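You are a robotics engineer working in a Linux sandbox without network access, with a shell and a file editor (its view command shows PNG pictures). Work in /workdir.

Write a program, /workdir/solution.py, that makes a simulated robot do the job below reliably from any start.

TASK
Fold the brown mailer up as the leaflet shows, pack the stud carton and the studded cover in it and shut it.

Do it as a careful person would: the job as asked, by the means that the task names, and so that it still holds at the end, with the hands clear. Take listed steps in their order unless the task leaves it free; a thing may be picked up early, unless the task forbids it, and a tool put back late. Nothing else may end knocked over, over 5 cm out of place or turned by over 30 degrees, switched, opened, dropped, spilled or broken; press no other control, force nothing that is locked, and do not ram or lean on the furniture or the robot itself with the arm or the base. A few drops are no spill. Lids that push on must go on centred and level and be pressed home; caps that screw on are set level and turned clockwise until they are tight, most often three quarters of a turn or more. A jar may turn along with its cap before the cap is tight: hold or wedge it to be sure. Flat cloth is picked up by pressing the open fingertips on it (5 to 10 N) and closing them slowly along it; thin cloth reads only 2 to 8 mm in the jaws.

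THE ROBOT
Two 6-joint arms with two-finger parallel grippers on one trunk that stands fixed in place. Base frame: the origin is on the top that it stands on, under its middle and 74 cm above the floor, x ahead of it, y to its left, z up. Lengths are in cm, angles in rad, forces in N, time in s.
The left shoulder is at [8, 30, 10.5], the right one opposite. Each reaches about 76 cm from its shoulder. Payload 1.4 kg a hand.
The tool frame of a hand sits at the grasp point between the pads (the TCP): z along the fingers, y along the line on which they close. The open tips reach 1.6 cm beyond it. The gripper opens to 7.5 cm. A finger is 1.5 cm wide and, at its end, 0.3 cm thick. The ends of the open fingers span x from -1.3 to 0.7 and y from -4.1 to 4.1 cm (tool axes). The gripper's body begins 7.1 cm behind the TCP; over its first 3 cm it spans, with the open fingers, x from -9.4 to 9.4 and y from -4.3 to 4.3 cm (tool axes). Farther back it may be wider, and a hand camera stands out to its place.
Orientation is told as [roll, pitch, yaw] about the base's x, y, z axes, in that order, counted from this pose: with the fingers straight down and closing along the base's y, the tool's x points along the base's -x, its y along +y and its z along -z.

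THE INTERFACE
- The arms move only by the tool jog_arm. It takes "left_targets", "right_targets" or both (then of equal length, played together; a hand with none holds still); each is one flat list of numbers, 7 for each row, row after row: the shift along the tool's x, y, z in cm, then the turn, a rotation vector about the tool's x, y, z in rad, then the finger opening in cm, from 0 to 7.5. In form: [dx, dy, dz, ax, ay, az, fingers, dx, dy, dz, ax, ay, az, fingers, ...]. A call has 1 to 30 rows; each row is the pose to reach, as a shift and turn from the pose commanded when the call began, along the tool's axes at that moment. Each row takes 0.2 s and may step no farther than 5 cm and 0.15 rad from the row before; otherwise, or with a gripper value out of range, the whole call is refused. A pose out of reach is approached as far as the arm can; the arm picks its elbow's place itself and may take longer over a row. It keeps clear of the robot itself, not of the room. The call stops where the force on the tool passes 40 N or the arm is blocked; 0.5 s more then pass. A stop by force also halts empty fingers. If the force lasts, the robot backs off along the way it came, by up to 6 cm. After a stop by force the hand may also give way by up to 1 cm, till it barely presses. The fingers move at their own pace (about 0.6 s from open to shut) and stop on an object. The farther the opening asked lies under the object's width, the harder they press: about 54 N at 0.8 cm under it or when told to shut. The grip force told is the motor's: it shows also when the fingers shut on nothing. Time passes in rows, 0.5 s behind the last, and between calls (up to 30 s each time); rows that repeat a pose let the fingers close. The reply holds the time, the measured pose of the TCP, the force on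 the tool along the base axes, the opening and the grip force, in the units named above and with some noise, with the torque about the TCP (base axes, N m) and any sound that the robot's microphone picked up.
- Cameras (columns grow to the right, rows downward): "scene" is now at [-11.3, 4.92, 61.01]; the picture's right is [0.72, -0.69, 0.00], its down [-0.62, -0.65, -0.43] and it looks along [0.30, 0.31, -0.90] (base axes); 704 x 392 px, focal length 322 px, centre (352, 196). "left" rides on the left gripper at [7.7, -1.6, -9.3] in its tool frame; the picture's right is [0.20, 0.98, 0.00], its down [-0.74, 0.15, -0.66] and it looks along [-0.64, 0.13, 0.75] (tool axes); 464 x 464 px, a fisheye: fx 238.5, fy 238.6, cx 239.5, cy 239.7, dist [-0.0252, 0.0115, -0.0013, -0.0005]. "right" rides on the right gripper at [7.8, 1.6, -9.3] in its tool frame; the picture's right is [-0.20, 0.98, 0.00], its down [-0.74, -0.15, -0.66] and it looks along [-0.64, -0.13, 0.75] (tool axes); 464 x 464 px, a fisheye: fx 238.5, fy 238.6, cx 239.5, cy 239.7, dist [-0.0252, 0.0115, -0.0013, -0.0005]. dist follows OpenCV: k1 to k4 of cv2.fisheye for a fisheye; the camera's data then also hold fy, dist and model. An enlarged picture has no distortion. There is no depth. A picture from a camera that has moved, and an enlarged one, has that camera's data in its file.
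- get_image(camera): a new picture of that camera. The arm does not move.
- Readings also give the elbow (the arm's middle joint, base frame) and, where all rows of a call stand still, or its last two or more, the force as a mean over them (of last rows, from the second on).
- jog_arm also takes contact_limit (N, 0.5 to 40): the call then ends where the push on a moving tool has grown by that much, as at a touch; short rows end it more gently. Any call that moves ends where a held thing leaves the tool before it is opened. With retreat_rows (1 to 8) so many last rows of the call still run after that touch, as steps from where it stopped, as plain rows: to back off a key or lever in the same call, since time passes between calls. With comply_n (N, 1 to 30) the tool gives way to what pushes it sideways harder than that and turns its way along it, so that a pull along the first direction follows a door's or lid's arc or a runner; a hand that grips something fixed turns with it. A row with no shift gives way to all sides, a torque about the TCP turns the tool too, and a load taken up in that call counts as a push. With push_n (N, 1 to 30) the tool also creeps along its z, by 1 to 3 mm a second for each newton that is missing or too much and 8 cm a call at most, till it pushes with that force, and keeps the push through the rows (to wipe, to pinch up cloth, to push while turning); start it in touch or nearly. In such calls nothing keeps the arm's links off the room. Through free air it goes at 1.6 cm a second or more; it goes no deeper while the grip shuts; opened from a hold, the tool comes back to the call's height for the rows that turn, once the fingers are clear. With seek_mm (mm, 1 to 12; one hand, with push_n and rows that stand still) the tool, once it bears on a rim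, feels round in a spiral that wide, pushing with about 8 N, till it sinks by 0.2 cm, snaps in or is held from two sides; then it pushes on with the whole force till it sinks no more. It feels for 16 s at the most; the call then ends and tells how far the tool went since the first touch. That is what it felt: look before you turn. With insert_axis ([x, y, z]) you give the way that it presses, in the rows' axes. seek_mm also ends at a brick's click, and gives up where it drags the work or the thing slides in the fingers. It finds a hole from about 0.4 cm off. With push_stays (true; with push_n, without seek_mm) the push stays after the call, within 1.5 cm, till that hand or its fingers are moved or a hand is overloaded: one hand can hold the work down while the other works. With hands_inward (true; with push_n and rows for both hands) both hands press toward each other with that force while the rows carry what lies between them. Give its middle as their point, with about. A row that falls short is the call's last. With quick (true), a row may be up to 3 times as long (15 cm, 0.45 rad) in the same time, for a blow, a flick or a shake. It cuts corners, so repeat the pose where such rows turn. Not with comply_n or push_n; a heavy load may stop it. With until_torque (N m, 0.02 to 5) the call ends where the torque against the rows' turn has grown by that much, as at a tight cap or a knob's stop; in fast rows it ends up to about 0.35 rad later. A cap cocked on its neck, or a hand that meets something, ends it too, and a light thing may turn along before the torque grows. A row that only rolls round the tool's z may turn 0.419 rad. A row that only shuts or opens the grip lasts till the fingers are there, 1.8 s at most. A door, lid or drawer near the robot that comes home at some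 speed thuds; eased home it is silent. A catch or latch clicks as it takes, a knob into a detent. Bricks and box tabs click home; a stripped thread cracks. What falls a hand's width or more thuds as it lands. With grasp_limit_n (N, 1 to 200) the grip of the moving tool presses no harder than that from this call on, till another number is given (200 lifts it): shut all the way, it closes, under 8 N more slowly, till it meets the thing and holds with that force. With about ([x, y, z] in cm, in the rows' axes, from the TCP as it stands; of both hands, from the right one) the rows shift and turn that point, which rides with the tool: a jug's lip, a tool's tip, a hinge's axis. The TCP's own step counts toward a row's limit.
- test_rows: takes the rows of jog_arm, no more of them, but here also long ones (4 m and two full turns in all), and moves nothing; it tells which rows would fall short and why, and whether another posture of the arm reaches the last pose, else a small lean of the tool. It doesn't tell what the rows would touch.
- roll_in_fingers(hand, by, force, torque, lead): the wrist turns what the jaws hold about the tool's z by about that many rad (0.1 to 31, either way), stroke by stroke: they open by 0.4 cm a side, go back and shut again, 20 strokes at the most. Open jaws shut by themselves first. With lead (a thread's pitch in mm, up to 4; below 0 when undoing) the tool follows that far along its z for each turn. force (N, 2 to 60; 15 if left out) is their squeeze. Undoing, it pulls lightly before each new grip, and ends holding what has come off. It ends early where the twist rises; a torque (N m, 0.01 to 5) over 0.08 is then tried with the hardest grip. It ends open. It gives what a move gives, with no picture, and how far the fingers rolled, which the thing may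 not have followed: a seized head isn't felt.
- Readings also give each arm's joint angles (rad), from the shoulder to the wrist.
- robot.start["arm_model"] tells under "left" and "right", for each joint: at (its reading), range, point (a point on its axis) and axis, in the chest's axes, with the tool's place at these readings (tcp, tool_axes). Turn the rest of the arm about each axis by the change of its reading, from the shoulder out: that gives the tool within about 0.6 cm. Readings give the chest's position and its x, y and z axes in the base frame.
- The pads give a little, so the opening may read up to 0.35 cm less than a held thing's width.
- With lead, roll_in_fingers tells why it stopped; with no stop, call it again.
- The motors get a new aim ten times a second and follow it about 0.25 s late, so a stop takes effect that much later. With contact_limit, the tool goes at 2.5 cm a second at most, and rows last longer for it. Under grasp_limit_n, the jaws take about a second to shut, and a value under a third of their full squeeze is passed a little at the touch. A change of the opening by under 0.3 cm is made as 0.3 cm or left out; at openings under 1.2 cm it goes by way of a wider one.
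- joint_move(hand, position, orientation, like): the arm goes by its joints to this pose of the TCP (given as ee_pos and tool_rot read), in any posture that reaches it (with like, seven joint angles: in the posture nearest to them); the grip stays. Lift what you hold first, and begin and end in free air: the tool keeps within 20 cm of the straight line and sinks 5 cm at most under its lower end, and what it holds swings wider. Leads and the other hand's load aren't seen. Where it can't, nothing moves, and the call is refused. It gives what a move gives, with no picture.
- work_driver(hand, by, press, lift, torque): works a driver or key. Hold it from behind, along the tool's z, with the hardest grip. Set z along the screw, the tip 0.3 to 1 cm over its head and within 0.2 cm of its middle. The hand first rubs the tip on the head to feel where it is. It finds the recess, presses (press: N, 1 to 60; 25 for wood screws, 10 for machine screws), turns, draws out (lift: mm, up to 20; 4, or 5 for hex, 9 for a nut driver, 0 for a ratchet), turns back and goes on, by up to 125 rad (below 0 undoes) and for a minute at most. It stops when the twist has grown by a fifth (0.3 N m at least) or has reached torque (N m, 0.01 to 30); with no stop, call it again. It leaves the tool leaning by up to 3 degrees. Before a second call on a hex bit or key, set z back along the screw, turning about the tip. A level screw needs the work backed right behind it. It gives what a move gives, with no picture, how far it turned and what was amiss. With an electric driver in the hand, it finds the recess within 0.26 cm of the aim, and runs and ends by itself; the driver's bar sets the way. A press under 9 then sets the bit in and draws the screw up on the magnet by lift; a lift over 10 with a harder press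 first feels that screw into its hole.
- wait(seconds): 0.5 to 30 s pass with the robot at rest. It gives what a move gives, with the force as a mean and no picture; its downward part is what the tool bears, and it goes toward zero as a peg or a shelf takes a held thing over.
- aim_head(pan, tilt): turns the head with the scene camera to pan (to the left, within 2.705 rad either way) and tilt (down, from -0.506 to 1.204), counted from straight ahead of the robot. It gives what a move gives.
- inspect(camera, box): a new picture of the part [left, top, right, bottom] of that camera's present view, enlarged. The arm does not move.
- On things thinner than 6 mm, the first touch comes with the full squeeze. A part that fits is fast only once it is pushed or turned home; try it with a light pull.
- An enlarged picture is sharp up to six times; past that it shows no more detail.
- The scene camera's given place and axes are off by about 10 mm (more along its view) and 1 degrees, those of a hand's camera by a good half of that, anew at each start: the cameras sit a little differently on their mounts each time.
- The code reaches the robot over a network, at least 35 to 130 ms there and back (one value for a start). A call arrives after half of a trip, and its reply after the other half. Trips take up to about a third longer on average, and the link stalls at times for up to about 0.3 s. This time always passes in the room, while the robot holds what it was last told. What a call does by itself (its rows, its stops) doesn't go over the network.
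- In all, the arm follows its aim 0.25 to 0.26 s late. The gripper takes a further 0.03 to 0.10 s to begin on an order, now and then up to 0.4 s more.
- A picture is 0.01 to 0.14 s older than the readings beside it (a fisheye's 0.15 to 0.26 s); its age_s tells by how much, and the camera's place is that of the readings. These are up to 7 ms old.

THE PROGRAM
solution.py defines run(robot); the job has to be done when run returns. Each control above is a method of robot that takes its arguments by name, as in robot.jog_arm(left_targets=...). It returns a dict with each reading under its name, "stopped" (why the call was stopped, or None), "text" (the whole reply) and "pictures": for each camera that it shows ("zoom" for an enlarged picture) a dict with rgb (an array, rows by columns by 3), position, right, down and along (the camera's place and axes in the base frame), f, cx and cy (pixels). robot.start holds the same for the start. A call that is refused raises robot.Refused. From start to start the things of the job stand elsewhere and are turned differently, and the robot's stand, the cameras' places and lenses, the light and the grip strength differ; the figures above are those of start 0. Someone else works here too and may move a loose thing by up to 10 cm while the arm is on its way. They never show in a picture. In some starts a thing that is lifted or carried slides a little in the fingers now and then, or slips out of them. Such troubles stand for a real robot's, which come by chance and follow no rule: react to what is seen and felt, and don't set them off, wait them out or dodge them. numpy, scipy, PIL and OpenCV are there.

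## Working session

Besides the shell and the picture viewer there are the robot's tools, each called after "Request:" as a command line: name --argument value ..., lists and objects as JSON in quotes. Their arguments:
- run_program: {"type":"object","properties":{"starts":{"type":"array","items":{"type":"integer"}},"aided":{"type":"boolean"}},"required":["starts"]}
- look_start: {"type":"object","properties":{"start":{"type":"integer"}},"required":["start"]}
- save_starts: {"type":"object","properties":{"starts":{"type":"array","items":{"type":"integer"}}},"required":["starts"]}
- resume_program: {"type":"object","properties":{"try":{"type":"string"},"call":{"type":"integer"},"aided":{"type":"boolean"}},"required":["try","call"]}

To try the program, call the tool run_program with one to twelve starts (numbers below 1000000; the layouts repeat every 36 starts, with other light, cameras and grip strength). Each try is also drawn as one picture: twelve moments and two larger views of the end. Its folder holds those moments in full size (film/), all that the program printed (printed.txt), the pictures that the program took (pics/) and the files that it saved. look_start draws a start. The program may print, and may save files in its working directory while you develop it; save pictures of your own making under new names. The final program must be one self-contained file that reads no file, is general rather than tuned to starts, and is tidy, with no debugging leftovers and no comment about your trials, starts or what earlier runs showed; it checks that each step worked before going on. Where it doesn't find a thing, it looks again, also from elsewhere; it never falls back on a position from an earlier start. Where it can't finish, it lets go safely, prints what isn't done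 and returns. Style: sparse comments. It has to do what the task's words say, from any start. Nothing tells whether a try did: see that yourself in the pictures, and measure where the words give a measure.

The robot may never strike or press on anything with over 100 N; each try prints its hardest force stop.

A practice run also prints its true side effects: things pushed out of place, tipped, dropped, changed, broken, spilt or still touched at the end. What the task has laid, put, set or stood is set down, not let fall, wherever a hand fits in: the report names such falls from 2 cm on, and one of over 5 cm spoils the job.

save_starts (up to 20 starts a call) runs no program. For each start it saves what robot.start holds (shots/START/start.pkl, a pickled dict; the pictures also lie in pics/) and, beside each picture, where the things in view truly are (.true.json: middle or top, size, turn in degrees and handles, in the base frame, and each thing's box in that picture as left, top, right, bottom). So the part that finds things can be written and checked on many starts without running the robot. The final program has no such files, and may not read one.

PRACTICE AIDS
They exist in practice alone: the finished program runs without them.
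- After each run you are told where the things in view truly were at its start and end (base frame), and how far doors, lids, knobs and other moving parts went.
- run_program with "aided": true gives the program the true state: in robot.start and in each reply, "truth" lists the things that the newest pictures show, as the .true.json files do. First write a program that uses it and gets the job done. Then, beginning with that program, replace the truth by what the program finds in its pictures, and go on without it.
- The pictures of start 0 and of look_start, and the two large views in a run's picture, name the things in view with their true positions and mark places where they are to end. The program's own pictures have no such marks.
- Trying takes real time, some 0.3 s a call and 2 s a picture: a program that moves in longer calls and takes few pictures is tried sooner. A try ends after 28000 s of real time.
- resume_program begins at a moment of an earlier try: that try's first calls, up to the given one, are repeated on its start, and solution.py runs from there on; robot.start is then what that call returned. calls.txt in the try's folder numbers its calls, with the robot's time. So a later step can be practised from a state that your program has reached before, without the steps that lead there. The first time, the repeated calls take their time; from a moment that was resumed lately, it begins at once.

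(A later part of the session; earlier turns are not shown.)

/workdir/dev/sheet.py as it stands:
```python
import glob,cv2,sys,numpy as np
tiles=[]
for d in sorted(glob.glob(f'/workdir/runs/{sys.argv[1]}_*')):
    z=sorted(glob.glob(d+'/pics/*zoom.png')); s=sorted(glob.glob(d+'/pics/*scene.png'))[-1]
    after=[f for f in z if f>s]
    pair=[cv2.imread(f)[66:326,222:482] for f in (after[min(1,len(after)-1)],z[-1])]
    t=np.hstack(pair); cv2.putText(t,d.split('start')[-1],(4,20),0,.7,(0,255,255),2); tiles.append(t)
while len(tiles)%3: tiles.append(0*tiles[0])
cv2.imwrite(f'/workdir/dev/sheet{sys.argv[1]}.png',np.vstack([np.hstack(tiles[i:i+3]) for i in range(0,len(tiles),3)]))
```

Request:
run_program --starts '[4032,4035,4038,4041,4043,4047,4050,4052,4056,4059,4062,4065]'

```text
start 4032: the program ran to its end; ended at 1201 s after 585 calls; force stops 0; side effects: none; picture: runs/111_start4032/film.png
truly, at the start (base frame, cm): brown mailer middle [20.1, 1.5, 0.2], turned 77.0 degrees; stud carton middle [19.0, 47.0, 1.0], turned 67.0 degrees; brown mailer inside top [19.7, 1.6, 0.3], turned 77.0 degrees; studded cover middle [1.9, 53.4, 0.9], turned -77.0 degrees; brown mailer right inner wall middle [24.7, 21.6, 0.2], turned to 0.0 degrees (shut 90.0, open 0.0); brown mailer right front ear middle [31.9, 12.4, 0.2], turned to -0.0 degrees (shut 90.0, open 0.0); brown mailer right wall top middle [24.0, 18.4, 0.2], turned to 0.0 degrees (shut 90.0, open 0.0); brown mailer left front ear middle [26.0, -13.4, 0.2], turned to -0.0 degrees (shut 90.0, open 0.0); brown mailer right outer wall middle [23.2, 15.1, 0.2], turned to 0.0 degrees (shut 90.0, open 0.0); brown mailer left inner wall middle [15.5, -18.6, 0.2], turned to 0.0 degrees (shut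 90.0, open 0.0); brown mailer left wall top middle [16.2, -15.3, 0.2], turned to 0.0 degrees (shut 90.0, open 0.0); brown mailer right back ear middle [14.2, 16.5, 0.2], turned to 0.0 degrees (shut 90.0, open 0.0); brown mailer left outer wall middle [17.0, -12.0, 0.2], turned to 0.0 degrees (shut 90.0, open 0.0); brown mailer front wall middle [29.0, -0.5, 0.2], turned to 0.0 degrees (shut 90.0, open 0.0); brown mailer right lid wing middle [4.9, 17.3, 0.2], turned to 0.0 degrees (shut 90.0, open 0.0); brown mailer left back ear middle [8.3, -9.3, 0.2], turned to 0.0 degrees (shut 90.0, open 0.0)
truly, at the end (base frame, cm): brown mailer middle [24.8, -4.5, 0.2], turned -72.0 degrees; studded cover middle [23.9, -0.5, 1.2], turned -161.0 degrees; brown mailer right wall top middle [28.1, -14.4, 6.3], turned to 79.1 degrees (shut 90.0, open 0.0); brown mailer right outer wall middle [28.2, -14.8, 3.2], turned to 89.6 degrees (shut 90.0, open 0.0); brown mailer right inner wall middle [28.0, -14.1, 3.4], turned to 100.1 degrees (shut 90.0, open 0.0); brown mailer left wall top middle [21.4, 5.5, 6.3], turned to 80.3 degrees (shut 90.0, open 0.0); brown mailer left outer wall middle [21.3, 5.8, 3.2], turned to 89.6 degrees (shut 90.0, open 0.0); brown mailer front wall middle [18.9, -6.4, 3.2], turned to 89.2 degrees (shut 90.0, open 0.0); brown mailer tuck flap middle [19.2, -6.3, 3.1], turned to 88.7 degrees (shut 90.0, open 0.0); brown mailer left inner wall middle [21.6, 5.2, 3.4], turned to 99.0 degrees (shut 90.0, open 0.0); brown mailer lid middle [24.8, -4.5, 6.0], turned to 90.9 degrees (shut 90.0, open 0.0); brown mailer left lid wing middle [21.7, 4.7, 3.8], turned to 90.0 degrees (shut 90.0, open 0.0)
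truly, parts that move: brown mailer right inner wall turns from 90 (shut) to 0 (open) degrees: 0 at the start, 0 to 110.2 on the way, 100.1 at the end; brown mailer right front ear turns from 90 (shut) to 0 (open) degrees: -0 at the start, -12.2 to 148.9 on the way, 89.5 at the end; brown mailer right wall top turns from 90 (shut) to 0 (open) degrees: 0 at the start, 0 to 99.2 on the way, 79.1 at the end; brown mailer left front ear turns from 90 (shut) to 0 (open) degrees: -0 at the start, -12.2 to 141.4 on the way, 89.5 at the end; brown mailer right outer wall turns from 90 (shut) to 0 (open) degrees: 0 at the start, -0.2 to 93.8 on the way, 89.6 at the end; brown mailer left inner wall turns from 90 (shut) to 0 (open) degrees: 0 at the start, 0 to 106.2 on the way, 99 at the end; brown mailer left wall top turns from 90 (shut) to 0 (open) degrees: 0 at the start, 0 to 99.7 on the way, 80.3 at the end; brown mailer right back ear turns from 90 (shut) to 0 (open) degrees: 0 at the start, -1.1 to 137.9 on the way, 89.6 at the end
The mailer is folded, packed and shut.

start 4035: the program ran to its end; ended at 1167 s after 583 calls; force stops 0; side effects: none; picture: runs/111_start4035/film.png
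truly, at the start (base frame, cm): brown mailer middle [23.9, -15.9, 0.2], turned 67.0 degrees; stud carton middle [19.2, 35.8, 1.0], turned 60.0 degrees; brown mailer inside top [23.5, -15.8, 0.3], turned 67.0 degrees; studded cover middle [22.1, 14.0, 0.9], turned 98.0 degrees; brown mailer front wall middle [32.3, -19.5, 0.2], turned to 0.0 degrees (shut 90.0, open 0.0); brown mailer left front ear middle [27.0, -31.6, 0.2], turned to -0.0 degrees (shut 90.0, open 0.0); brown mailer left outer wall middle [18.4, -28.7, 0.2], turned to 0.0 degrees (shut 90.0, open 0.0); brown mailer right front ear middle [37.4, -7.3, 0.2], turned to -0.0 degrees (shut 90.0, open 0.0); brown mailer left wall top middle [17.1, -31.8, 0.2], turned to 0.0 degrees (shut 90.0, open 0.0); brown mailer left inner wall middle [15.8, -34.9, 0.2], turned to 0.0 degrees (shut 90.0, open 0.0); brown mailer right outer wall middle [29.3, -3.1, 0.2], turned to 0.0 degrees (shut 90.0, open 0.0); brown mailer left back ear middle [10.3, -24.5, 0.2], turned to 0.0 degrees (shut 90.0, open 0.0); brown mailer back wall middle [15.4, -12.3, 0.2], turned to -0.0 degrees (shut 90.0, open 0.0); brown mailer right wall top middle [30.6, 0.0, 0.2], turned to 0.0 degrees (shut 90.0, open 0.0); brown mailer right inner wall middle [31.9, 3.1, 0.2], turned to 0.0 degrees (shut 90.0, open 0.0); brown mailer right back ear middle [20.7, -0.2, 0.2], turned to 0.0 degrees (shut 90.0, open 0.0)
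truly, at the end (base frame, cm): studded cover middle [24.6, -0.5, 1.2], turned 18.0 degrees; brown mailer right wall top middle [27.9, -14.5, 6.3], turned to 81.6 degrees (shut 90.0, open 0.0); brown mailer right outer wall middle [28.0, -14.8, 3.2], turned to 89.6 degrees (shut 90.0, open 0.0); brown mailer right inner wall middle [27.8, -14.1, 3.4], turned to 97.7 degrees (shut 90.0, open 0.0); brown mailer left wall top middle [21.2, 5.4, 6.3], turned to 80.0 degrees (shut 90.0, open 0.0); brown mailer left outer wall middle [21.1, 5.7, 3.2], turned to 89.6 degrees (shut 90.0, open 0.0); brown mailer front wall middle [18.7, -6.5, 3.2], turned to 89.2 degrees (shut 90.0, open 0.0); brown mailer left lid wing middle [21.5, 4.6, 3.8], turned to 91.2 degrees (shut 90.0, open 0.0); brown mailer lid middle [24.6, -4.5, 6.0], turned to 90.9 degrees (shut 90.0, open 0.0)
truly, parts that move: brown mailer front wall turns from 90 (shut) to 0 (open) degrees: 0 at the start, 0 to 142.6 on the way, 89.2 at the end; brown mailer left front ear turns from 90 (shut) to 0 (open) degrees: -0 at the start, -13.4 to 145.3 on the way, 89.5 at the end; brown mailer left outer wall turns from 90 (shut) to 0 (open) degrees: 0 at the start, -5.1 to 93.8 on the way, 89.6 at the end; brown mailer right front ear turns from 90 (shut) to 0 (open) degrees: -0 at the start, -13.4 to 143.4 on the way, 89.5 at the end; brown mailer left wall top turns from 90 (shut) to 0 (open) degrees: 0 at the start, 0 to 99.6 on the way, 80 at the end; brown mailer left inner wall turns from 90 (shut) to 0 (open) degrees: 0 at the start, 0 to 108.1 on the way, 99.2 at the end; brown mailer right outer wall turns from 90 (shut) to 0 (open) degrees: 0 at the start, -0.2 to 93.5 on the way, 89.6 at the end;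 brown mailer left back ear turns from 90 (shut) to 0 (open) degrees: 0 at the start, -21.9 to 146.1 on the way, 89.6 at the end
The mailer is folded, packed and shut.

start 4038: the program ran to its end; ended at 1242 s after 605 calls; force stops 0; side effects: none; picture: runs/111_start4038/film.png
truly, at the start (base frame, cm): brown mailer middle [28.5, -24.1, 0.2], turned 91.0 degrees; stud carton middle [6.6, 10.4, 1.0], turned -171.0 degrees; brown mailer inside top [28.1, -24.1, 0.3], turned 91.0 degrees; studded cover middle [18.7, 18.7, 0.9], turned 89.0 degrees; brown mailer front wall middle [37.7, -24.0, 0.2], turned to 0.0 degrees (shut 90.0, open 0.0); brown mailer left front ear middle [37.7, -37.2, 0.2], turned to -0.0 degrees (shut 90.0, open 0.0); brown mailer left outer wall middle [28.7, -38.0, 0.2], turned to 0.0 degrees (shut 90.0, open 0.0); brown mailer left wall top middle [28.7, -41.4, 0.2], turned to 0.0 degrees (shut 90.0, open 0.0); brown mailer right front ear middle [37.4, -10.8, 0.2], turned to -0.0 degrees (shut 90.0, open 0.0); brown mailer left inner wall middle [28.8, -44.7, 0.2], turned to 0.0 degrees (shut 90.0, open 0.0); brown mailer back wall middle [19.3, -24.2, 0.2], turned to -0.0 degrees (shut 90.0, open 0.0); brown mailer left back ear middle [19.6, -37.5, 0.2], turned to 0.0 degrees (shut 90.0, open 0.0); brown mailer right outer wall middle [28.3, -10.2, 0.2], turned to 0.0 degrees (shut 90.0, open 0.0); brown mailer right wall top middle [28.3, -6.8, 0.2], turned to 0.0 degrees (shut 90.0, open 0.0); brown mailer right back ear middle [19.2, -11.0, 0.2], turned to 0.0 degrees (shut 90.0, open 0.0); brown mailer right inner wall middle [28.2, -3.5, 0.2], turned to 0.0 degrees (shut 90.0, open 0.0)
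truly, at the end (base frame, cm): brown mailer middle [24.2, -4.3, 0.2], turned -72.0 degrees; studded cover middle [23.6, -0.5, 1.2], turned 19.0 degrees; brown mailer right wall top middle [27.5, -14.3, 6.3], turned to 80.0 degrees (shut 90.0, open 0.0); brown mailer right outer wall middle [27.6, -14.6, 3.2], turned to 89.6 degrees (shut 90.0, open 0.0); brown mailer right inner wall middle [27.4, -13.9, 3.4], turned to 99.3 degrees (shut 90.0, open 0.0); brown mailer left wall top middle [20.9, 5.7, 6.3], turned to 81.9 degrees (shut 90.0, open 0.0); brown mailer front wall middle [18.3, -6.3, 3.2], turned to 89.1 degrees (shut 90.0, open 0.0); brown mailer left outer wall middle [20.8, 6.0, 3.2], turned to 89.6 degrees (shut 90.0, open 0.0); brown mailer lid middle [24.2, -4.3, 6.0], turned to 90.9 degrees (shut 90.0, open 0.0); brown mailer left lid wing middle [21.1, 4.9, 3.8], turned to 89.5 degrees (shut 90.0, open 0.0)
truly, parts that move: brown mailer front wall turns from 90 (shut) to 0 (open) degrees: 0 at the start, -0.1 to 140.4 on the way, 89.1 at the end; brown mailer left front ear turns from 90 (shut) to 0 (open) degrees: -0 at the start, -8.7 to 144.9 on the way, 89.5 at the end; brown mailer left outer wall turns from 90 (shut) to 0 (open) degrees: 0 at the start, -0.4 to 93.9 on the way, 89.6 at the end; brown mailer left wall top turns from 90 (shut) to 0 (open) degrees: 0 at the start, -0.1 to 99.4 on the way, 81.9 at the end; brown mailer right front ear turns from 90 (shut) to 0 (open) degrees: -0 at the start, -8.7 to 147.7 on the way, 89.5 at the end; brown mailer left inner wall turns from 90 (shut) to 0 (open) degrees: 0 at the start, 0 to 111 on the way, 97.3 at the end; brown mailer back wall turns from 90 (shut) to 0 (open) degrees: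 -0 at the start, -1.6 to 138 on the way, 91.2 at the end; brown mailer left back ear turns from 90 (shut) to 0 (open) degrees: 0 at the start, -20.7 to 141.7 on the way, 89.6 at the end
The mailer is folded, packed and shut.

start 4041: the program ran to its end; ended at 1147 s after 552 calls; force stops 0; side effects: none; picture: runs/111_start4041/film.png
truly, at the start (base frame, cm): brown mailer middle [18.9, -11.0, 0.2], turned -158.0 degrees; stud carton middle [27.0, 32.0, 1.0], turned -154.0 degrees; brown mailer inside top [19.0, -11.4, 0.3], turned -158.0 degrees; studded cover middle [15.5, 12.9, 0.9], turned 127.0 degrees; brown mailer left lid wing middle [36.8, -23.6, 0.2], turned to 0.0 degrees (shut 90.0, open 0.0); brown mailer tuck flap middle [28.9, -36.0, 0.2], turned to -0.0 degrees (shut 90.0, open 0.0); brown mailer lid middle [25.6, -28.0, 0.2], turned to -0.0 degrees (shut 90.0, open 0.0); brown mailer left back ear middle [34.6, -14.5, 0.2], turned to 0.0 degrees (shut 90.0, open 0.0); brown mailer back wall middle [22.3, -19.6, 0.2], turned to -0.0 degrees (shut 90.0, open 0.0); brown mailer left outer wall middle [31.8, -5.9, 0.2], turned to 0.0 degrees (shut 90.0, open 0.0); brown mailer right lid wing middle [14.6, -32.5, 0.2], turned to 0.0 degrees (shut 90.0, open 0.0); brown mailer left wall top middle [35.0, -4.6, 0.2], turned to 0.0 degrees (shut 90.0, open 0.0); brown mailer left inner wall middle [38.1, -3.4, 0.2], turned to 0.0 degrees (shut 90.0, open 0.0); brown mailer left front ear middle [27.8, 2.3, 0.2], turned to -0.0 degrees (shut 90.0, open 0.0); brown mailer right back ear middle [10.0, -24.3, 0.2], turned to 0.0 degrees (shut 90.0, open 0.0); brown mailer right outer wall middle [6.0, -16.1, 0.2], turned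 to 0.0 degrees (shut 90.0, open 0.0)
truly, at the end (base frame, cm): studded cover middle [24.5, -0.4, 1.2], turned 19.0 degrees; brown mailer right wall top middle [28.1, -14.2, 6.3], turned to 79.4 degrees (shut 90.0, open 0.0); brown mailer right outer wall middle [28.2, -14.5, 3.2], turned to 89.6 degrees (shut 90.0, open 0.0); brown mailer right inner wall middle [27.9, -13.9, 3.4], turned to 99.8 degrees (shut 90.0, open 0.0); brown mailer left wall top middle [21.2, 5.7, 6.3], turned to 80.0 degrees (shut 90.0, open 0.0); brown mailer front wall middle [18.8, -6.3, 3.2], turned to 89.1 degrees (shut 90.0, open 0.0); brown mailer left outer wall middle [21.1, 6.0, 3.2], turned to 89.6 degrees (shut 90.0, open 0.0); brown mailer left inner wall middle [21.3, 5.3, 3.4], turned to 99.2 degrees (shut 90.0, open 0.0); brown mailer lid middle [24.7, -4.3, 6.0], turned to 91.0 degrees (shut 90.0, open 0.0); brown mailer left lid wing middle [21.5, 4.9, 3.8], turned to 90.6 degrees (shut 90.0, open 0.0)
truly, parts that move: brown mailer left lid wing turns from 90 (shut) to 0 (open) degrees: 0 at the start, 0 to 153.7 on the way, 90.6 at the end; brown mailer tuck flap turns from 90 (shut) to 0 (open) degrees: -0 at the start, -1.3 to 138 on the way, 88.6 at the end; brown mailer lid turns from 90 (shut) to 0 (open) degrees: -0 at the start, -5 to 91 on the way, 91 at the end; brown mailer left back ear turns from 90 (shut) to 0 (open) degrees: 0 at the start, -21.4 to 139.4 on the way, 89.6 at the end; brown mailer back wall turns from 90 (shut) to 0 (open) degrees: -0 at the start, -0.8 to 138.4 on the way, 91.2 at the end; brown mailer left outer wall turns from 90 (shut) to 0 (open) degrees: 0 at the start, -0.2 to 93.5 on the way, 89.6 at the end; brown mailer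 right lid wing turns from 90 (shut) to 0 (open) degrees: 0 at the start, -16.8 to 155.4 on the way, 91.5 at the end; brown mailer left wall top turns from 90 (shut) to 0 (open) degrees: 0 at the start, 0 to 99.6 on the way, 80 at the end
The mailer is folded, packed and shut.

start 4043: the program ran to its end; ended at 1309 s after 639 calls; force stops 0; side effects: none; picture: runs/111_start4043/film.png
truly, at the start (base frame, cm): brown mailer middle [21.0, -22.4, 0.2], turned 105.0 degrees; stud carton middle [29.8, 4.1, 1.0], turned -123.0 degrees; brown mailer inside top [20.6, -22.5, 0.3], turned 105.0 degrees; studded cover middle [14.4, 15.2, 0.9], turned 114.0 degrees; brown mailer left front ear middle [33.1, -32.9, 0.2], turned to -0.0 degrees (shut 90.0, open 0.0); brown mailer front wall middle [29.9, -20.1, 0.2], turned to 0.0 degrees (shut 90.0, open 0.0); brown mailer left outer wall middle [24.5, -35.8, 0.2], turned to 0.0 degrees (shut 90.0, open 0.0); brown mailer left wall top middle [25.4, -39.1, 0.2], turned to 0.0 degrees (shut 90.0, open 0.0); brown mailer left inner wall middle [26.2, -42.3, 0.2], turned to 0.0 degrees (shut 90.0, open 0.0); brown mailer right front ear middle [26.4, -7.3, 0.2], turned to -0.0 degrees (shut 90.0, open 0.0); brown mailer back wall middle [12.1, -24.7, 0.2], turned to -0.0 degrees (shut 90.0, open 0.0); brown mailer right outer wall middle [17.5, -8.9, 0.2], turned to 0.0 degrees (shut 90.0, open 0.0); brown mailer right wall top middle [16.6, -5.7, 0.2], turned to 0.0 degrees (shut 90.0, open 0.0); brown mailer left lid wing middle [6.3, -38.6, 0.2], turned to 0.0 degrees (shut 90.0, open 0.0); brown mailer right back ear middle [8.9, -11.9, 0.2], turned to 0.0 degrees (shut 90.0, open 0.0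); brown mailer right inner wall middle [15.8, -2.4, 0.2], turned to 0.0 degrees (shut 90.0, open 0.0)
truly, at the end (base frame, cm): brown mailer middle [25.0, -4.0, 0.2], turned -72.0 degrees; studded cover middle [24.4, -0.1, 1.2], turned 19.0 degrees; brown mailer right wall top middle [28.4, -14.0, 6.3], turned to 80.2 degrees (shut 90.0, open 0.0); brown mailer right outer wall middle [28.5, -14.3, 3.2], turned to 89.6 degrees (shut 90.0, open 0.0); brown mailer right inner wall middle [28.2, -13.7, 3.4], turned to 99.0 degrees (shut 90.0, open 0.0); brown mailer right lid wing middle [28.1, -13.2, 3.8], turned to 91.3 degrees (shut 90.0, open 0.0); brown mailer front wall middle [19.1, -6.0, 3.2], turned to 89.1 degrees (shut 90.0, open 0.0); brown mailer left wall top middle [21.7, 5.9, 6.3], turned to 81.5 degrees (shut 90.0, open 0.0); brown mailer tuck flap middle [19.4, -5.9, 3.1], turned to 88.7 degrees (shut 90.0, open 0.0); brown mailer left outer wall middle [21.6, 6.3, 3.2], turned to 89.6 degrees (shut 90.0, open 0.0); brown mailer lid middle [25.0, -4.0, 6.0], turned to 90.9 degrees (shut 90.0, open 0.0); brown mailer left inner wall middle [21.8, 5.6, 3.4], turned to 97.7 degrees (shut 90.0, open 0.0); brown mailer left lid wing middle [22.0, 5.1, 3.8], turned to 91.4 degrees (shut 90.0, open 0.0); brown mailer back wall middle [30.8, -2.1, 3.2], turned to 91.2 degrees (shut 90.0, open 0.0)
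truly, parts that move: brown mailer left front ear turns from 90 (shut) to 0 (open) degrees: -0 at the start, -9.6 to 145.9 on the way, 89.5 at the end; brown mailer front wall turns from 90 (shut) to 0 (open) degrees: 0 at the start, -0.1 to 140.8 on the way, 89.1 at the end; brown mailer left outer wall turns from 90 (shut) to 0 (open) degrees: 0 at the start, -6.5 to 93.4 on the way, 89.6 at the end; brown mailer left wall top turns from 90 (shut) to 0 (open) degrees: 0 at the start, 0 to 99.4 on the way, 81.5 at the end; brown mailer left inner wall turns from 90 (shut) to 0 (open) degrees: 0 at the start, 0 to 107.1 on the way, 97.7 at the end; brown mailer right front ear turns from 90 (shut) to 0 (open) degrees: -0 at the start, -9.6 to 140.9 on the way, 89.5 at the end; brown mailer back wall turns from 90 (shut) to 0 (open) degrees: -0 at the start, -0.4 to 138.5 on the way, 91.2 at the end; brown mailer right outer wall turns from 90 (shut) to 0 (open) degrees: 0 at the start, -0.6 to 94.4 on the way, 89.6 at the end
The mailer is folded, packed and shut.

start 4047: the program ran to its end; ended at 1174 s after 589 calls; force stops 0; side effects: none; picture: runs/111_start4047/film.png
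truly, at the start (base frame, cm): brown mailer middle [29.7, -29.5, 0.2], turned 101.0 degrees; stud carton middle [19.0, 23.3, 1.0], turned -130.0 degrees; brown mailer inside top [29.3, -29.6, 0.3], turned 101.0 degrees; studded cover middle [35.0, 12.8, 0.9], turned -165.0 degrees; brown mailer front wall middle [38.7, -27.8, 0.2], turned to 0.0 degrees (shut 90.0, open 0.0); brown mailer left front ear middle [41.1, -40.8, 0.2], turned to -0.0 degrees (shut 90.0, open 0.0); brown mailer right front ear middle [36.1, -14.8, 0.2], turned to -0.0 degrees (shut 90.0, open 0.0); brown mailer left outer wall middle [32.3, -43.2, 0.2], turned to 0.0 degrees (shut 90.0, open 0.0); brown mailer left wall top middle [32.9, -46.5, 0.2], turned to 0.0 degrees (shut 90.0, open 0.0); brown mailer right outer wall middle [27.1, -15.9, 0.2], turned to 0.0 degrees (shut 90.0, open 0.0); brown mailer back wall middle [20.6, -31.3, 0.2], turned to -0.0 degrees (shut 90.0, open 0.0); brown mailer left inner wall middle [33.6, -49.8, 0.2], turned to 0.0 degrees (shut 90.0, open 0.0); brown mailer right wall top middle [26.5, -12.6, 0.2], turned to 0.0 degrees (shut 90.0, open 0.0); brown mailer left back ear middle [23.3, -44.2, 0.2], turned to 0.0 degrees (shut 90.0, open 0.0); brown mailer right back ear middle [18.3, -18.2, 0.2], turned to 0.0 degrees (shut 90.0, open 0.0); brown mailer right inner wall middle [25.9, -9.3, 0.2], turned to 0.0 degrees (shut 90.0, open 0.0)
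truly, at the end (base frame, cm): brown mailer middle [24.4, -4.6, 0.2], turned -72.0 degrees; studded cover middle [23.8, -0.7, 1.2], turned -162.0 degrees; brown mailer right wall top middle [27.7, -14.6, 6.3], turned to 80.1 degrees (shut 90.0, open 0.0); brown mailer right outer wall middle [27.8, -14.9, 3.2], turned to 89.6 degrees (shut 90.0, open 0.0); brown mailer right inner wall middle [27.6, -14.2, 3.4], turned to 99.1 degrees (shut 90.0, open 0.0); brown mailer front wall middle [18.5, -6.5, 3.2], turned to 89.2 degrees (shut 90.0, open 0.0); brown mailer left wall top middle [21.1, 5.4, 6.3], turned to 80.0 degrees (shut 90.0, open 0.0); brown mailer left outer wall middle [21.0, 5.7, 3.2], turned to 89.6 degrees (shut 90.0, open 0.0); brown mailer lid middle [24.4, -4.6, 6.0], turned to 91.0 degrees (shut 90.0, open 0.0); felt dauber middle [21.0, 87.0, 3.2], turned 90.0 degrees; brown mailer left inner wall middle [21.2, 5.0, 3.4], turned to 99.2 degrees (shut 90.0, open 0.0); brown mailer left lid wing middle [21.4, 4.6, 3.8], turned to 91.3 degrees (shut 90.0, open 0.0); felt dauber middle [13.0, 87.0, 3.2], turned 90.0 degrees
truly, parts that move: brown mailer front wall turns from 90 (shut) to 0 (open) degrees: 0 at the start, 0 to 139.8 on the way, 89.2 at the end; brown mailer left front ear turns from 90 (shut) to 0 (open) degrees: -0 at the start, -7.4 to 142 on the way, 89.5 at the end; brown mailer right front ear turns from 90 (shut) to 0 (open) degrees: -0 at the start, -7.4 to 141.8 on the way, 89.5 at the end; brown mailer left outer wall turns from 90 (shut) to 0 (open) degrees: 0 at the start, -0.7 to 93.7 on the way, 89.6 at the end; brown mailer left wall top turns from 90 (shut) to 0 (open) degrees: 0 at the start, 0 to 99.5 on the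 way, 80 at the end; brown mailer right outer wall turns from 90 (shut) to 0 (open) degrees: 0 at the start, -0.2 to 93.4 on the way, 89.6 at the end; brown mailer back wall turns from 90 (shut) to 0 (open) degrees: -0 at the start, -1.1 to 137.5 on the way, 91.2 at the end; brown mailer left inner wall turns from 90 (shut) to 0 (open) degrees: 0 at the start, 0 to 108.5 on the way, 99.2 at the end
The mailer is folded, packed and shut.

start 4050: the program ran to its end; ended at 1258 s after 610 calls; force stops 1, the hardest at 40 N; side effects: none; picture: runs/111_start4050/film.png
truly, at the start (base frame, cm): brown mailer middle [26.7, -18.7, 0.2], turned 60.0 degrees; stud carton middle [36.2, 31.5, 1.0], turned -72.0 degrees; brown mailer inside top [26.3, -18.5, 0.3], turned 60.0 degrees; studded cover middle [22.2, 20.9, 0.9], turned -74.0 degrees; brown mailer front wall middle [34.6, -23.3, 0.2], turned to 0.0 degrees (shut 90.0, open 0.0); brown mailer left front ear middle [27.8, -34.7, 0.2], turned to -0.0 degrees (shut 90.0, open 0.0); brown mailer right front ear middle [41.2, -11.8, 0.2], turned to -0.0 degrees (shut 90.0, open 0.0); brown mailer left outer wall middle [19.7, -30.7, 0.2], turned to 0.0 degrees (shut 90.0, open 0.0); brown mailer left wall top middle [18.0, -33.7, 0.2], turned to 0.0 degrees (shut 90.0, open 0.0); brown mailer right outer wall middle [33.6, -6.7, 0.2], turned to 0.0 degrees (shut 90.0, open 0.0); brown mailer left inner wall middle [16.3, -36.5, 0.2], turned to 0.0 degrees (shut 90.0, open 0.0); brown mailer back wall middle [18.7, -14.1, 0.2], turned to -0.0 degrees (shut 90.0, open 0.0); brown mailer right wall top middle [35.4, -3.8, 0.2], turned to 0.0 degrees (shut 90.0, open 0.0); brown mailer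 left back ear middle [12.2, -25.6, 0.2], turned to 0.0 degrees (shut 90.0, open 0.0); brown mailer right inner wall middle [37.0, -0.9, 0.2], turned to 0.0 degrees (shut 90.0, open 0.0); brown mailer right back ear middle [25.5, -2.7, 0.2], turned to 0.0 degrees (shut 90.0, open 0.0)
truly, at the end (base frame, cm): brown mailer middle [24.4, -4.1, 0.2], turned -71.0 degrees; brown mailer inside top [24.7, -4.0, 0.3], turned -71.0 degrees; studded cover middle [23.6, -0.2, 1.2], turned 19.0 degrees; brown mailer right wall top middle [27.7, -14.1, 6.3], turned to 78.8 degrees (shut 90.0, open 0.0); brown mailer right outer wall middle [27.9, -14.4, 3.2], turned to 89.7 degrees (shut 90.0, open 0.0); brown mailer right inner wall middle [27.6, -13.7, 3.4], turned to 100.4 degrees (shut 90.0, open 0.0); brown mailer right lid wing middle [27.5, -13.3, 3.8], turned to 89.9 degrees (shut 90.0, open 0.0); brown mailer left wall top middle [21.0, 5.8, 6.3], turned to 80.8 degrees (shut 90.0, open 0.0); brown mailer left outer wall middle [20.9, 6.1, 3.2], turned to 89.6 degrees (shut 90.0, open 0.0); brown mailer front wall middle [18.5, -6.1, 3.2], turned to 89.1 degrees (shut 90.0, open 0.0); brown mailer tuck flap middle [18.8, -6.0, 3.1], turned to 88.6 degrees (shut 90.0, open 0.0); brown mailer left lid wing middle [21.2, 5.1, 3.8], turned to 89.6 degrees (shut 90.0, open 0.0); felt dauber middle [21.0, 87.0, 3.2], turned 90.0 degrees; brown mailer lid middle [24.4, -4.1, 6.0], turned to 91.0 degrees (shut 90.0, open 0.0)
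truly, parts that move: brown mailer front wall turns from 90 (shut) to 0 (open) degrees: 0 at the start, 0 to 140.9 on the way, 89.1 at the end; brown mailer left front ear turns from 90 (shut) to 0 (open) degrees: -0 at the start, -9.9 to 146.5 on the way, 89.5 at the end; brown mailer right front ear turns from 90 (shut) to 0 (open) degrees: -0 at the start, -9.9 to 142.5 on the way, 89.6 at the end; brown mailer left outer wall turns from 90 (shut) to 0 (open) degrees: 0 at the start, -0.5 to 94 on the way, 89.6 at the end; brown mailer left wall top turns from 90 (shut) to 0 (open) degrees: 0 at the start, 0 to 99.7 on the way, 80.8 at the end; brown mailer right outer wall turns from 90 (shut) to 0 (open) degrees: 0 at the start, -0.2 to 93 on the way, 89.7 at the end; brown mailer left inner wall turns from 90 (shut) to 0 (open) degrees: 0 at the start, 0 to 111 on the way, 98.4 at the end; brown mailer back wall turns from 90 (shut) to 0 (open) degrees: -0 at the start, -1.8 to 136.9 on the way, 91.2 at the end
The mailer is folded, packed and shut.

start 4052: the program ran to its end; ended at 1192 s after 590 calls; force stops 0; side effects: none; picture: runs/111_start4052/film.png
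truly, at the start (base frame, cm): brown mailer middle [22.5, -15.7, 0.2], turned 58.0 degrees; stud carton middle [29.9, 26.7, 1.0], turned 173.0 degrees; brown mailer inside top [22.2, -15.5, 0.3], turned 58.0 degrees; studded cover middle [15.9, 19.3, 0.9], turned -136.0 degrees; brown mailer front wall middle [30.3, -20.6, 0.2], turned to 0.0 degrees (shut 90.0, open 0.0); brown mailer left front ear middle [23.3, -31.7, 0.2], turned to -0.0 degrees (shut 90.0, open 0.0); brown mailer right front ear middle [37.2, -9.2, 0.2], turned to -0.0 degrees (shut 90.0, open 0.0); brown mailer left outer wall middle [15.2, -27.5, 0.2], turned to 0.0 degrees (shut 90.0, open 0.0); brown mailer left wall top middle [13.4, -30.4, 0.2], turned to 0.0 degrees (shut 90.0, open 0.0); brown mailer right outer wall middle [29.8, -3.9, 0.2], turned to 0.0 degrees (shut 90.0, open 0.0); brown mailer right inner wall middle [33.4, 1.8, 0.2], turned to 0.0 degrees (shut 90.0, open 0.0); brown mailer right wall top middle [31.6, -1.0, 0.2], turned to 0.0 degrees (shut 90.0, open 0.0); brown mailer back wall middle [14.7, -10.9, 0.2], turned to -0.0 degrees (shut 90.0, open 0.0); brown mailer left back ear middle [7.8, -22.2, 0.2], turned to 0.0 degrees (shut 90.0, open 0.0); brown mailer right back ear middle [21.8, 0.3, 0.2], turned to 0.0 degrees (shut 90.0, open 0.0); brown mailer right lid wing middle [13.2, 4.1, 0.2], turned to 0.0 degrees (shut 90.0, open 0.0)
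truly, at the end (base frame, cm): studded cover middle [24.2, -0.1, 1.2], turned 18.0 degrees; brown mailer right wall top middle [28.1, -14.3, 6.3], turned to 79.6 degrees (shut 90.0, open 0.0); brown mailer right outer wall middle [28.2, -14.6, 3.2], turned to 89.6 degrees (shut 90.0, open 0.0); brown mailer right inner wall middle [27.9, -13.9, 3.4], turned to 99.6 degrees (shut 90.0, open 0.0); brown mailer left wall top middle [21.5, 5.7, 6.3], turned to 80.2 degrees (shut 90.0, open 0.0); brown mailer left outer wall middle [21.4, 6.0, 3.2], turned to 89.6 degrees (shut 90.0, open 0.0); brown mailer front wall middle [18.9, -6.2, 3.2], turned to 89.1 degrees (shut 90.0, open 0.0); brown mailer left lid wing middle [21.7, 4.9, 3.8], turned to 90.3 degrees (shut 90.0, open 0.0); brown mailer lid middle [24.8, -4.3, 6.0], turned to 91.0 degrees (shut 90.0, open 0.0)
truly, parts that move: brown mailer front wall turns from 90 (shut) to 0 (open) degrees: 0 at the start, -0.7 to 140.9 on the way, 89.1 at the end; brown mailer left front ear turns from 90 (shut) to 0 (open) degrees: -0 at the start, -9.8 to 146 on the way, 89.5 at the end; brown mailer right front ear turns from 90 (shut) to 0 (open) degrees: -0 at the start, -9.8 to 141.7 on the way, 89.5 at the end; brown mailer left outer wall turns from 90 (shut) to 0 (open) degrees: 0 at the start, -6.2 to 94 on the way, 89.6 at the end; brown mailer left wall top turns from 90 (shut) to 0 (open) degrees: 0 at the start, 0 to 99.5 on the way, 80.2 at the end; brown mailer right outer wall turns from 90 (shut) to 0 (open) degrees: 0 at the start, -0.3 to 93.2 on the way, 89.6 at the end; brown mailer right inner wall turns from 90 (shut) to 0 (open) degrees: 0 at the start, 0 to 110.7 on the way, 99.6 at the end;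 brown mailer right wall top turns from 90 (shut) to 0 (open) degrees: 0 at the start, 0 to 98.7 on the way, 79.6 at the end
The mailer is folded, packed and shut.

start 4056: the program ran to its end; ended at 1289 s after 612 calls; force stops 0; side effects: none; picture: runs/111_start4056/film.png
truly, at the start (base frame, cm): brown mailer middle [23.2, -36.6, 0.2], turned 115.0 degrees; stud carton middle [23.4, 6.0, 1.0], turned -138.0 degrees; brown mailer inside top [22.8, -36.8, 0.3], turned 115.0 degrees; studded cover middle [-0.2, -17.8, 0.9], turned 25.0 degrees; brown mailer front wall middle [31.5, -32.8, 0.2], turned to 0.0 degrees (shut 90.0, open 0.0); brown mailer left front ear middle [37.0, -44.8, 0.2], turned to -0.0 degrees (shut 90.0, open 0.0); brown mailer right front ear middle [25.8, -20.8, 0.2], turned to -0.0 degrees (shut 90.0, open 0.0); brown mailer left outer wall middle [29.1, -49.2, 0.2], turned to 0.0 degrees (shut 90.0, open 0.0); brown mailer right outer wall middle [17.3, -24.0, 0.2], turned to 0.0 degrees (shut 90.0, open 0.0); brown mailer left wall top middle [30.5, -52.3, 0.2], turned to 0.0 degrees (shut 90.0, open 0.0); brown mailer right wall top middle [15.9, -21.0, 0.2], turned to 0.0 degrees (shut 90.0, open 0.0); brown mailer left inner wall middle [31.9, -55.3, 0.2], turned to 0.0 degrees (shut 90.0, open 0.0); brown mailer back wall middle [14.8, -40.5, 0.2], turned to -0.0 degrees (shut 90.0, open 0.0); brown mailer right inner wall middle [14.5, -18.0, 0.2], turned to 0.0 degrees (shut 90.0, open 0.0); brown mailer left back ear middle [20.6, -52.5, 0.2], turned to 0.0 degrees (shut 90.0, open 0.0); brown mailer right back ear middle [9.4, -28.5, 0.2], turned to 0.0 degrees (shut 90.0, open 0.0)
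truly, at the end (base frame, cm): brown mailer middle [24.0, -4.3, 0.2], turned -71.0 degrees; studded cover middle [23.1, -0.5, 1.2], turned -161.0 degrees; brown mailer right wall top middle [27.4, -14.2, 6.3], turned to 82.0 degrees (shut 90.0, open 0.0); brown mailer right outer wall middle [27.5, -14.6, 3.2], turned to 89.6 degrees (shut 90.0, open 0.0); brown mailer right inner wall middle [27.3, -13.9, 3.3], turned to 97.2 degrees (shut 90.0, open 0.0); brown mailer left wall top middle [20.7, 5.7, 6.3], turned to 80.6 degrees (shut 90.0, open 0.0); brown mailer left outer wall middle [20.6, 6.0, 3.2], turned to 89.6 degrees (shut 90.0, open 0.0); brown mailer front wall middle [18.2, -6.3, 3.2], turned to 89.2 degrees (shut 90.0, open 0.0); brown mailer tuck flap middle [18.5, -6.2, 3.1], turned to 88.6 degrees (shut 90.0, open 0.0); brown mailer left inner wall middle [20.8, 5.3, 3.4], turned to 98.7 degrees (shut 90.0, open 0.0); brown mailer lid middle [24.1, -4.3, 6.0], turned to 91.0 degrees (shut 90.0, open 0.0); brown mailer left lid wing middle [20.9, 4.9, 3.8], turned to 89.0 degrees (shut 90.0, open 0.0)
truly, parts that move: brown mailer front wall turns from 90 (shut) to 0 (open) degrees: 0 at the start, 0 to 141.8 on the way, 89.2 at the end; brown mailer left front ear turns from 90 (shut) to 0 (open) degrees: -0 at the start, -11.8 to 146.2 on the way, 89.5 at the end; brown mailer right front ear turns from 90 (shut) to 0 (open) degrees: -0 at the start, -11.8 to 144.8 on the way, 89.5 at the end; brown mailer left outer wall turns from 90 (shut) to 0 (open) degrees: 0 at the start, -3.8 to 94.4 on the way, 89.6 at the end; brown mailer right outer wall turns from 90 (shut) to 0 (open) degrees: 0 at the start, -0.1 to 93.8 on the way, 89.6 at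 the end; brown mailer left wall top turns from 90 (shut) to 0 (open) degrees: 0 at the start, 0 to 99.7 on the way, 80.6 at the end; brown mailer right wall top turns from 90 (shut) to 0 (open) degrees: 0 at the start, 0 to 99.2 on the way, 82 at the end; brown mailer left inner wall turns from 90 (shut) to 0 (open) degrees: 0 at the start, 0 to 101.2 on the way, 98.7 at the end
The mailer is folded, packed and shut.

start 4059: the program ran to its end; ended at 1321 s after 658 calls; force stops 0; side effects: none; picture: runs/111_start4059/film.png
truly, at the start (base frame, cm): brown mailer middle [24.6, -15.9, 0.2], turned 67.0 degrees; stud carton middle [33.8, 16.1, 1.0], turned 52.0 degrees; brown mailer inside top [24.2, -15.7, 0.3], turned 67.0 degrees; studded cover middle [10.6, 14.2, 0.9], turned -47.0 degrees; brown mailer front wall middle [33.0, -19.5, 0.2], turned to 0.0 degrees (shut 90.0, open 0.0); brown mailer left front ear middle [27.7, -31.6, 0.2], turned to -0.0 degrees (shut 90.0, open 0.0); brown mailer left outer wall middle [19.1, -28.7, 0.2], turned to 0.0 degrees (shut 90.0, open 0.0); brown mailer left wall top middle [17.8, -31.8, 0.2], turned to 0.0 degrees (shut 90.0, open 0.0); brown mailer right front ear middle [38.1, -7.3, 0.2], turned to -0.0 degrees (shut 90.0, open 0.0); brown mailer left inner wall middle [16.5, -34.8, 0.2], turned to 0.0 degrees (shut 90.0, open 0.0); brown mailer right inner wall middle [32.7, 3.1, 0.2], turned to 0.0 degrees (shut 90.0, open 0.0); brown mailer right outer wall middle [30.1, -3.1, 0.2], turned to 0.0 degrees (shut 90.0, open 0.0); brown mailer left back ear middle [11.1, -24.5, 0.2], turned to 0.0 degrees (shut 90.0, open 0.0); brown mailer back wall middle [16.1, -12.3, 0.2],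 turned to -0.0 degrees (shut 90.0, open 0.0); brown mailer right wall top middle [31.4, 0.0, 0.2], turned to 0.0 degrees (shut 90.0, open 0.0); brown mailer right back ear middle [21.5, -0.1, 0.2], turned to 0.0 degrees (shut 90.0, open 0.0)
truly, at the end (base frame, cm): brown mailer middle [24.2, -4.3, 0.2], turned -73.0 degrees; studded cover middle [23.9, -0.7, 1.2], turned 17.0 degrees; brown mailer right wall top middle [27.3, -14.4, 6.3], turned to 78.1 degrees (shut 90.0, open 0.0); brown mailer right outer wall middle [27.4, -14.7, 3.2], turned to 89.7 degrees (shut 90.0, open 0.0); brown mailer right inner wall middle [27.2, -14.0, 3.4], turned to 101.1 degrees (shut 90.0, open 0.0); brown mailer left wall top middle [21.1, 5.7, 6.3], turned to 78.6 degrees (shut 90.0, open 0.0); brown mailer left outer wall middle [21.0, 6.1, 3.2], turned to 89.7 degrees (shut 90.0, open 0.0); brown mailer front wall middle [18.3, -6.1, 3.2], turned to 89.2 degrees (shut 90.0, open 0.0); brown mailer lid middle [24.2, -4.3, 6.0], turned to 91.0 degrees (shut 90.0, open 0.0); brown mailer left inner wall middle [21.2, 5.4, 3.4], turned to 100.6 degrees (shut 90.0, open 0.0); brown mailer left lid wing middle [21.4, 4.9, 3.8], turned to 90.9 degrees (shut 90.0, open 0.0); brown mailer back wall middle [30.0, -2.5, 3.2], turned to 91.2 degrees (shut 90.0, open 0.0)
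truly, parts that move: brown mailer front wall turns from 90 (shut) to 0 (open) degrees: 0 at the start, 0 to 142.6 on the way, 89.2 at the end; brown mailer left front ear turns from 90 (shut) to 0 (open) degrees: -0 at the start, -13.4 to 148.1 on the way, 89.5 at the end; brown mailer left outer wall turns from 90 (shut) to 0 (open) degrees: 0 at the start, -0.2 to 94.1 on the way, 89.7 at the end; brown mailer left wall top turns from 90 (shut) to 0 (open) degrees: 0 at the start, -0.1 to 99.6 on the way, 78.6 at the end; brown mailer right front ear turns from 90 (shut) to 0 (open) degrees: -0 at the start, -13.4 to 143.5 on the way, 89.6 at the end; brown mailer left inner wall turns from 90 (shut) to 0 (open) degrees: 0 at the start, 0 to 111.2 on the way, 100.6 at the end; brown mailer right inner wall turns from 90 (shut) to 0 (open) degrees: 0 at the start, 0 to 109.3 on the way, 101.1 at the end; brown mailer right outer wall turns from 90 (shut) to 0 (open) degrees: 0 at the start, 0 to 93.8 on the way, 89.7 at the end
The mailer is folded, packed and shut.

start 4062: the program ran to its end; ended at 1186 s after 579 calls; force stops 0; side effects: none; picture: runs/111_start4062/film.png
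truly, at the start (base frame, cm): brown mailer middle [23.7, 21.5, 0.2], turned 72.0 degrees; stud carton middle [11.2, 59.9, 1.0], turned 43.0 degrees; brown mailer inside top [23.3, 21.6, 0.3], turned 72.0 degrees; studded cover middle [34.8, 64.5, 0.9], turned -11.0 degrees; brown mailer right front ear middle [36.4, 31.3, 0.2], turned to -0.0 degrees (shut 90.0, open 0.0); brown mailer right outer wall middle [28.0, 34.7, 0.2], turned to 0.0 degrees (shut 90.0, open 0.0); brown mailer front wall middle [32.4, 18.6, 0.2], turned to 0.0 degrees (shut 90.0, open 0.0); brown mailer right wall top middle [29.0, 37.9, 0.2], turned to 0.0 degrees (shut 90.0, open 0.0); brown mailer right inner wall middle [30.1, 41.1, 0.2], turned to 0.0 degrees (shut 90.0, open 0.0); brown mailer right back ear middle [19.2, 36.9, 0.2], turned to 0.0 degrees (shut 90.0, open 0.0); brown mailer back wall middle [14.9, 24.3, 0.2], turned to -0.0 degrees (shut 90.0, open 0.0); brown mailer left front ear middle [28.3, 6.1, 0.2], turned to -0.0 degrees (shut 90.0, open 0.0); brown mailer left outer wall middle [19.4, 8.3, 0.2], turned to 0.0 degrees (shut 90.0, open 0.0); brown mailer right lid wing middle [9.9, 38.5, 0.2], turned to 0.0 degrees (shut 90.0, open 0.0); brown mailer left wall top middle [18.4, 5.0, 0.2], turned to 0.0 degrees (shut 90.0, open 0.0); brown mailer lid middle [6.4, 27.1, 0.2], turned to -0.0 degrees (shut 90.0, open 0.0)
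truly, at the end (base frame, cm): brown mailer middle [24.1, -4.2, 0.2], turned -71.0 degrees; studded cover middle [23.3, -0.1, 1.2], turned 19.0 degrees; brown mailer right wall top middle [27.5, -14.2, 6.3], turned to 79.9 degrees (shut 90.0, open 0.0); brown mailer right outer wall middle [27.7, -14.5, 3.2], turned to 89.6 degrees (shut 90.0, open 0.0); brown mailer right inner wall middle [27.4, -13.8, 3.4], turned to 99.3 degrees (shut 90.0, open 0.0); brown mailer left wall top middle [20.7, 5.8, 6.3], turned to 81.3 degrees (shut 90.0, open 0.0); brown mailer left outer wall middle [20.6, 6.1, 3.2], turned to 89.6 degrees (shut 90.0, open 0.0); brown mailer front wall middle [18.3, -6.2, 3.2], turned to 89.2 degrees (shut 90.0, open 0.0); brown mailer left inner wall middle [20.9, 5.4, 3.4], turned to 97.9 degrees (shut 90.0, open 0.0); brown mailer lid middle [24.2, -4.2, 6.0], turned to 91.0 degrees (shut 90.0, open 0.0); brown mailer left lid wing middle [21.0, 5.0, 3.8], turned to 89.2 degrees (shut 90.0, open 0.0)
truly, parts that move: brown mailer right front ear turns from 90 (shut) to 0 (open) degrees: -0 at the start, -7.7 to 139.6 on the way, 89.5 at the end; brown mailer right outer wall turns from 90 (shut) to 0 (open) degrees: 0 at the start, -0.1 to 93.3 on the way, 89.6 at the end; brown mailer front wall turns from 90 (shut) to 0 (open) degrees: 0 at the start, 0 to 139.9 on the way, 89.2 at the end; brown mailer right wall top turns from 90 (shut) to 0 (open) degrees: 0 at the start, 0 to 98.8 on the way, 79.9 at the end; brown mailer right inner wall turns from 90 (shut) to 0 (open) degrees: 0 at the start, 0 to 107.1 on the way, 99.3 at the end; brown mailer right back ear turns from 90 (shut) to 0 (open) degrees: 0 at the start, -1 to 142.5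 on the way, 89.6 at the end; brown mailer back wall turns from 90 (shut) to 0 (open) degrees: -0 at the start, -1 to 138.7 on the way, 91.2 at the end; brown mailer left front ear turns from 90 (shut) to 0 (open) degrees: -0 at the start, -7.7 to 143 on the way, 89.5 at the end
The mailer is folded, packed and shut.

start 4065: the program ran to its end; ended at 1150 s after 578 calls; force stops 0; side effects: none; picture: runs/111_start4065/film.png
truly, at the start (base frame, cm): brown mailer middle [26.5, -24.0, 0.2], turned 65.0 degrees; stud carton middle [11.7, -1.1, 1.2], turned -62.0 degrees; brown mailer inside top [26.2, -23.8, 0.3], turned 65.0 degrees; studded cover middle [19.1, 12.8, 0.9], turned 156.0 degrees; brown mailer front wall middle [34.8, -27.9, 0.2], turned to 0.0 degrees (shut 90.0, open 0.0); brown mailer right front ear middle [40.4, -15.9, 0.2], turned to -0.0 degrees (shut 90.0, open 0.0); brown mailer left front ear middle [29.1, -39.8, 0.2], turned to -0.0 degrees (shut 90.0, open 0.0); brown mailer right outer wall middle [32.5, -11.4, 0.2], turned to 0.0 degrees (shut 90.0, open 0.0); brown mailer left outer wall middle [20.6, -36.5, 0.2], turned to -0.0 degrees (shut 90.0, open 0.0); brown mailer right wall top middle [33.9, -8.3, 0.2], turned to 0.0 degrees (shut 90.0, open 0.0); brown mailer left wall top middle [19.1, -39.6, 0.2], turned to -0.0 degrees (shut 90.0, open 0.0); brown mailer back wall middle [18.2, -20.0, 0.2], turned to -0.0 degrees (shut 90.0, open 0.0); brown mailer right inner wall middle [35.3, -5.3, 0.2], turned to 0.0 degrees (shut 90.0, open 0.0); brown mailer left inner wall middle [17.7, -42.6, 0.2], turned to 0.0 degrees (shut 90.0, open 0.0); brown mailer right back ear middle [24.0, -8.1, 0.2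], turned to 0.0 degrees (shut 90.0, open 0.0); brown mailer left back ear middle [12.7, -32.0, 0.2], turned to 0.0 degrees (shut 90.0, open 0.0)
truly, at the end (base frame, cm): brown mailer middle [24.6, -4.5, 0.2], turned -71.0 degrees; studded cover middle [24.0, -0.5, 1.2], turned -161.0 degrees; brown mailer right wall top middle [28.0, -14.5, 6.3], turned to 79.9 degrees (shut 90.0, open 0.0); brown mailer right outer wall middle [28.1, -14.8, 3.2], turned to 89.6 degrees (shut 90.0, open 0.0); brown mailer right inner wall middle [27.8, -14.1, 3.4], turned to 99.3 degrees (shut 90.0, open 0.0); felt dauber middle [21.0, 82.0, 3.2], turned 90.0 degrees; felt dauber middle [13.0, 82.0, 3.2], turned 90.0 degrees; brown mailer front wall middle [18.7, -6.5, 3.2], turned to 89.2 degrees (shut 90.0, open 0.0); brown mailer left wall top middle [21.2, 5.4, 6.3], turned to 79.8 degrees (shut 90.0, open 0.0); brown mailer lid middle [24.6, -4.5, 6.0], turned to 91.0 degrees (shut 90.0, open 0.0); brown mailer left outer wall middle [21.1, 5.7, 3.2], turned to 89.6 degrees (shut 90.0, open 0.0); brown mailer left lid wing middle [21.5, 4.6, 3.8], turned to 90.5 degrees (shut 90.0, open 0.0); leaflet middle [-15.4, -29.0, 13.3], turned 86.0 degrees
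truly, parts that move: brown mailer front wall turns from 90 (shut) to 0 (open) degrees: 0 at the start, 0 to 141.4 on the way, 89.2 at the end; brown mailer right front ear turns from 90 (shut) to 0 (open) degrees: -0 at the start, -10.8 to 143.9 on the way, 89.5 at the end; brown mailer left front ear turns from 90 (shut) to 0 (open) degrees: -0 at the start, -10.8 to 144.7 on the way, 89.5 at the end; brown mailer right outer wall turns from 90 (shut) to 0 (open) degrees: 0 at the start, -0.1 to 93.9 on the way, 89.6 at the end; brown mailer left outer wall turns from 90 (shut) to 0 (open) degrees: -0 at the start, -0.6 to 94.1 on the way, 89.6 at the end; brown mailer right wall top turns from 90 (shut) to 0 (open) degrees: 0 at the start, 0 to 99 on the way, 79.9 at the end; brown mailer left wall top turns from 90 (shut) to 0 (open) degrees: -0 at the start, -0 to 99.6 on the way, 79.8 at the end; brown mailer back wall turns from 90 (shut) to 0 (open) degrees: -0 at the start, -0.7 to 138.2 on the way, 91.2 at the end
The mailer is folded, packed and shut.
```

```bash
cd /workdir; python dev/sheet.py 111; cmp solution.py dev/final_v3.py && echo same; grep -n "#" solution.py | cut -c1-170; grep -n "open(\|import \|print(" solution.py
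```

```text
same
14:TIP = np.array([0.15, 0.0, 1.6])  # fingertips in the tool frame; all poses below are of this point
20:TOUCH = 0.4  # cm a row while meeting something hard
496:# Half of the blank's outline: X from the floor's middle toward the lid, Y sideways.
661:        grain = np.random.default_rng(0).normal(0, 0.06, plan.shape)  # keeps faint texture from matching
678:WORK_WIDTH = 25  # the box is folded to the right of this y
679:BERTHS = {"carton": -3.9, "cover": 3.9}  # y in the box
682:PACKING_LEAN = 36  # keeps the hand off the upright lid
713:        self.places = []     # where the flat blank has lain
714:        self.sightings = []  # (view, index into places, camera pose on the blank)
716:        self.folds = {}      # crease angles by panel
717:        self.grips = {}      # where each hand holds the box
718:        self.locked = set()  # the hands on whose side the wall is locked
719:        self.old_clicks = {}  # clicks heard before each hand began to roll its wall
720:        self.things = {}     # places of what is to be packed
721:        self.thwarted = []   # grips on things that the arm could not carry through
722:        self.doubted = None  # the place at which a hand camera last missed a thing
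724:        self.table = None    # x of its far edge, y of its left edge
902:            for arm in touches:  # friction makes the soft arms trail
920:                shift[1] *= shift[0] < 4 or abs(swing) < 45  # first out from the leaflet's foot
926:            if spot[0] * spot[1] * swing < 0:  # one finger creeps toward the card's edge
958:        balls = arm.balls(q - arm.fit[:6], pose[2]) - [*arm.fit[6:9], 0]  # the robot guards itself by its readings
1248:        for nudge in np.linspace((0, 0, 0), (1.2, 0, 8), 5):  # till the hand's camera clears the arm's foot
1262:        except Failed:  # a finger raised under the card would tip it off the table
1379:        for _ in range(4):  # a fresh crease jams the tabs on the floor
2:import re
3:from contextlib import suppress
4:from functools import partial
6:import cv2
7:import numpy as np
8:from scipy.optimize import differential_evolution, least_squares
9:from scipy.spatial.distance import cdist
10:from scipy.spatial.transform import Rotation
624:def footprint(name, place):
965:        gaps = [(cdist(hand[:, :3], footprint(other, at)) - hand[:, 3:]).min() + 1
1034:                points = footprint(name, place)
1058:            points = footprint(name, spot)
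1096:            if footprint(name, self.things[name])[:, 1].min() > WORK_WIDTH:
1127:        corners = (footprint(name, self.things[name]) - self.box) @ rz(self.box[2])
1587:        print("The mailer is folded, packed and shut.")
1589:        print(f"Not done: {job.unfinished} and all that follows ({failure}).")
```

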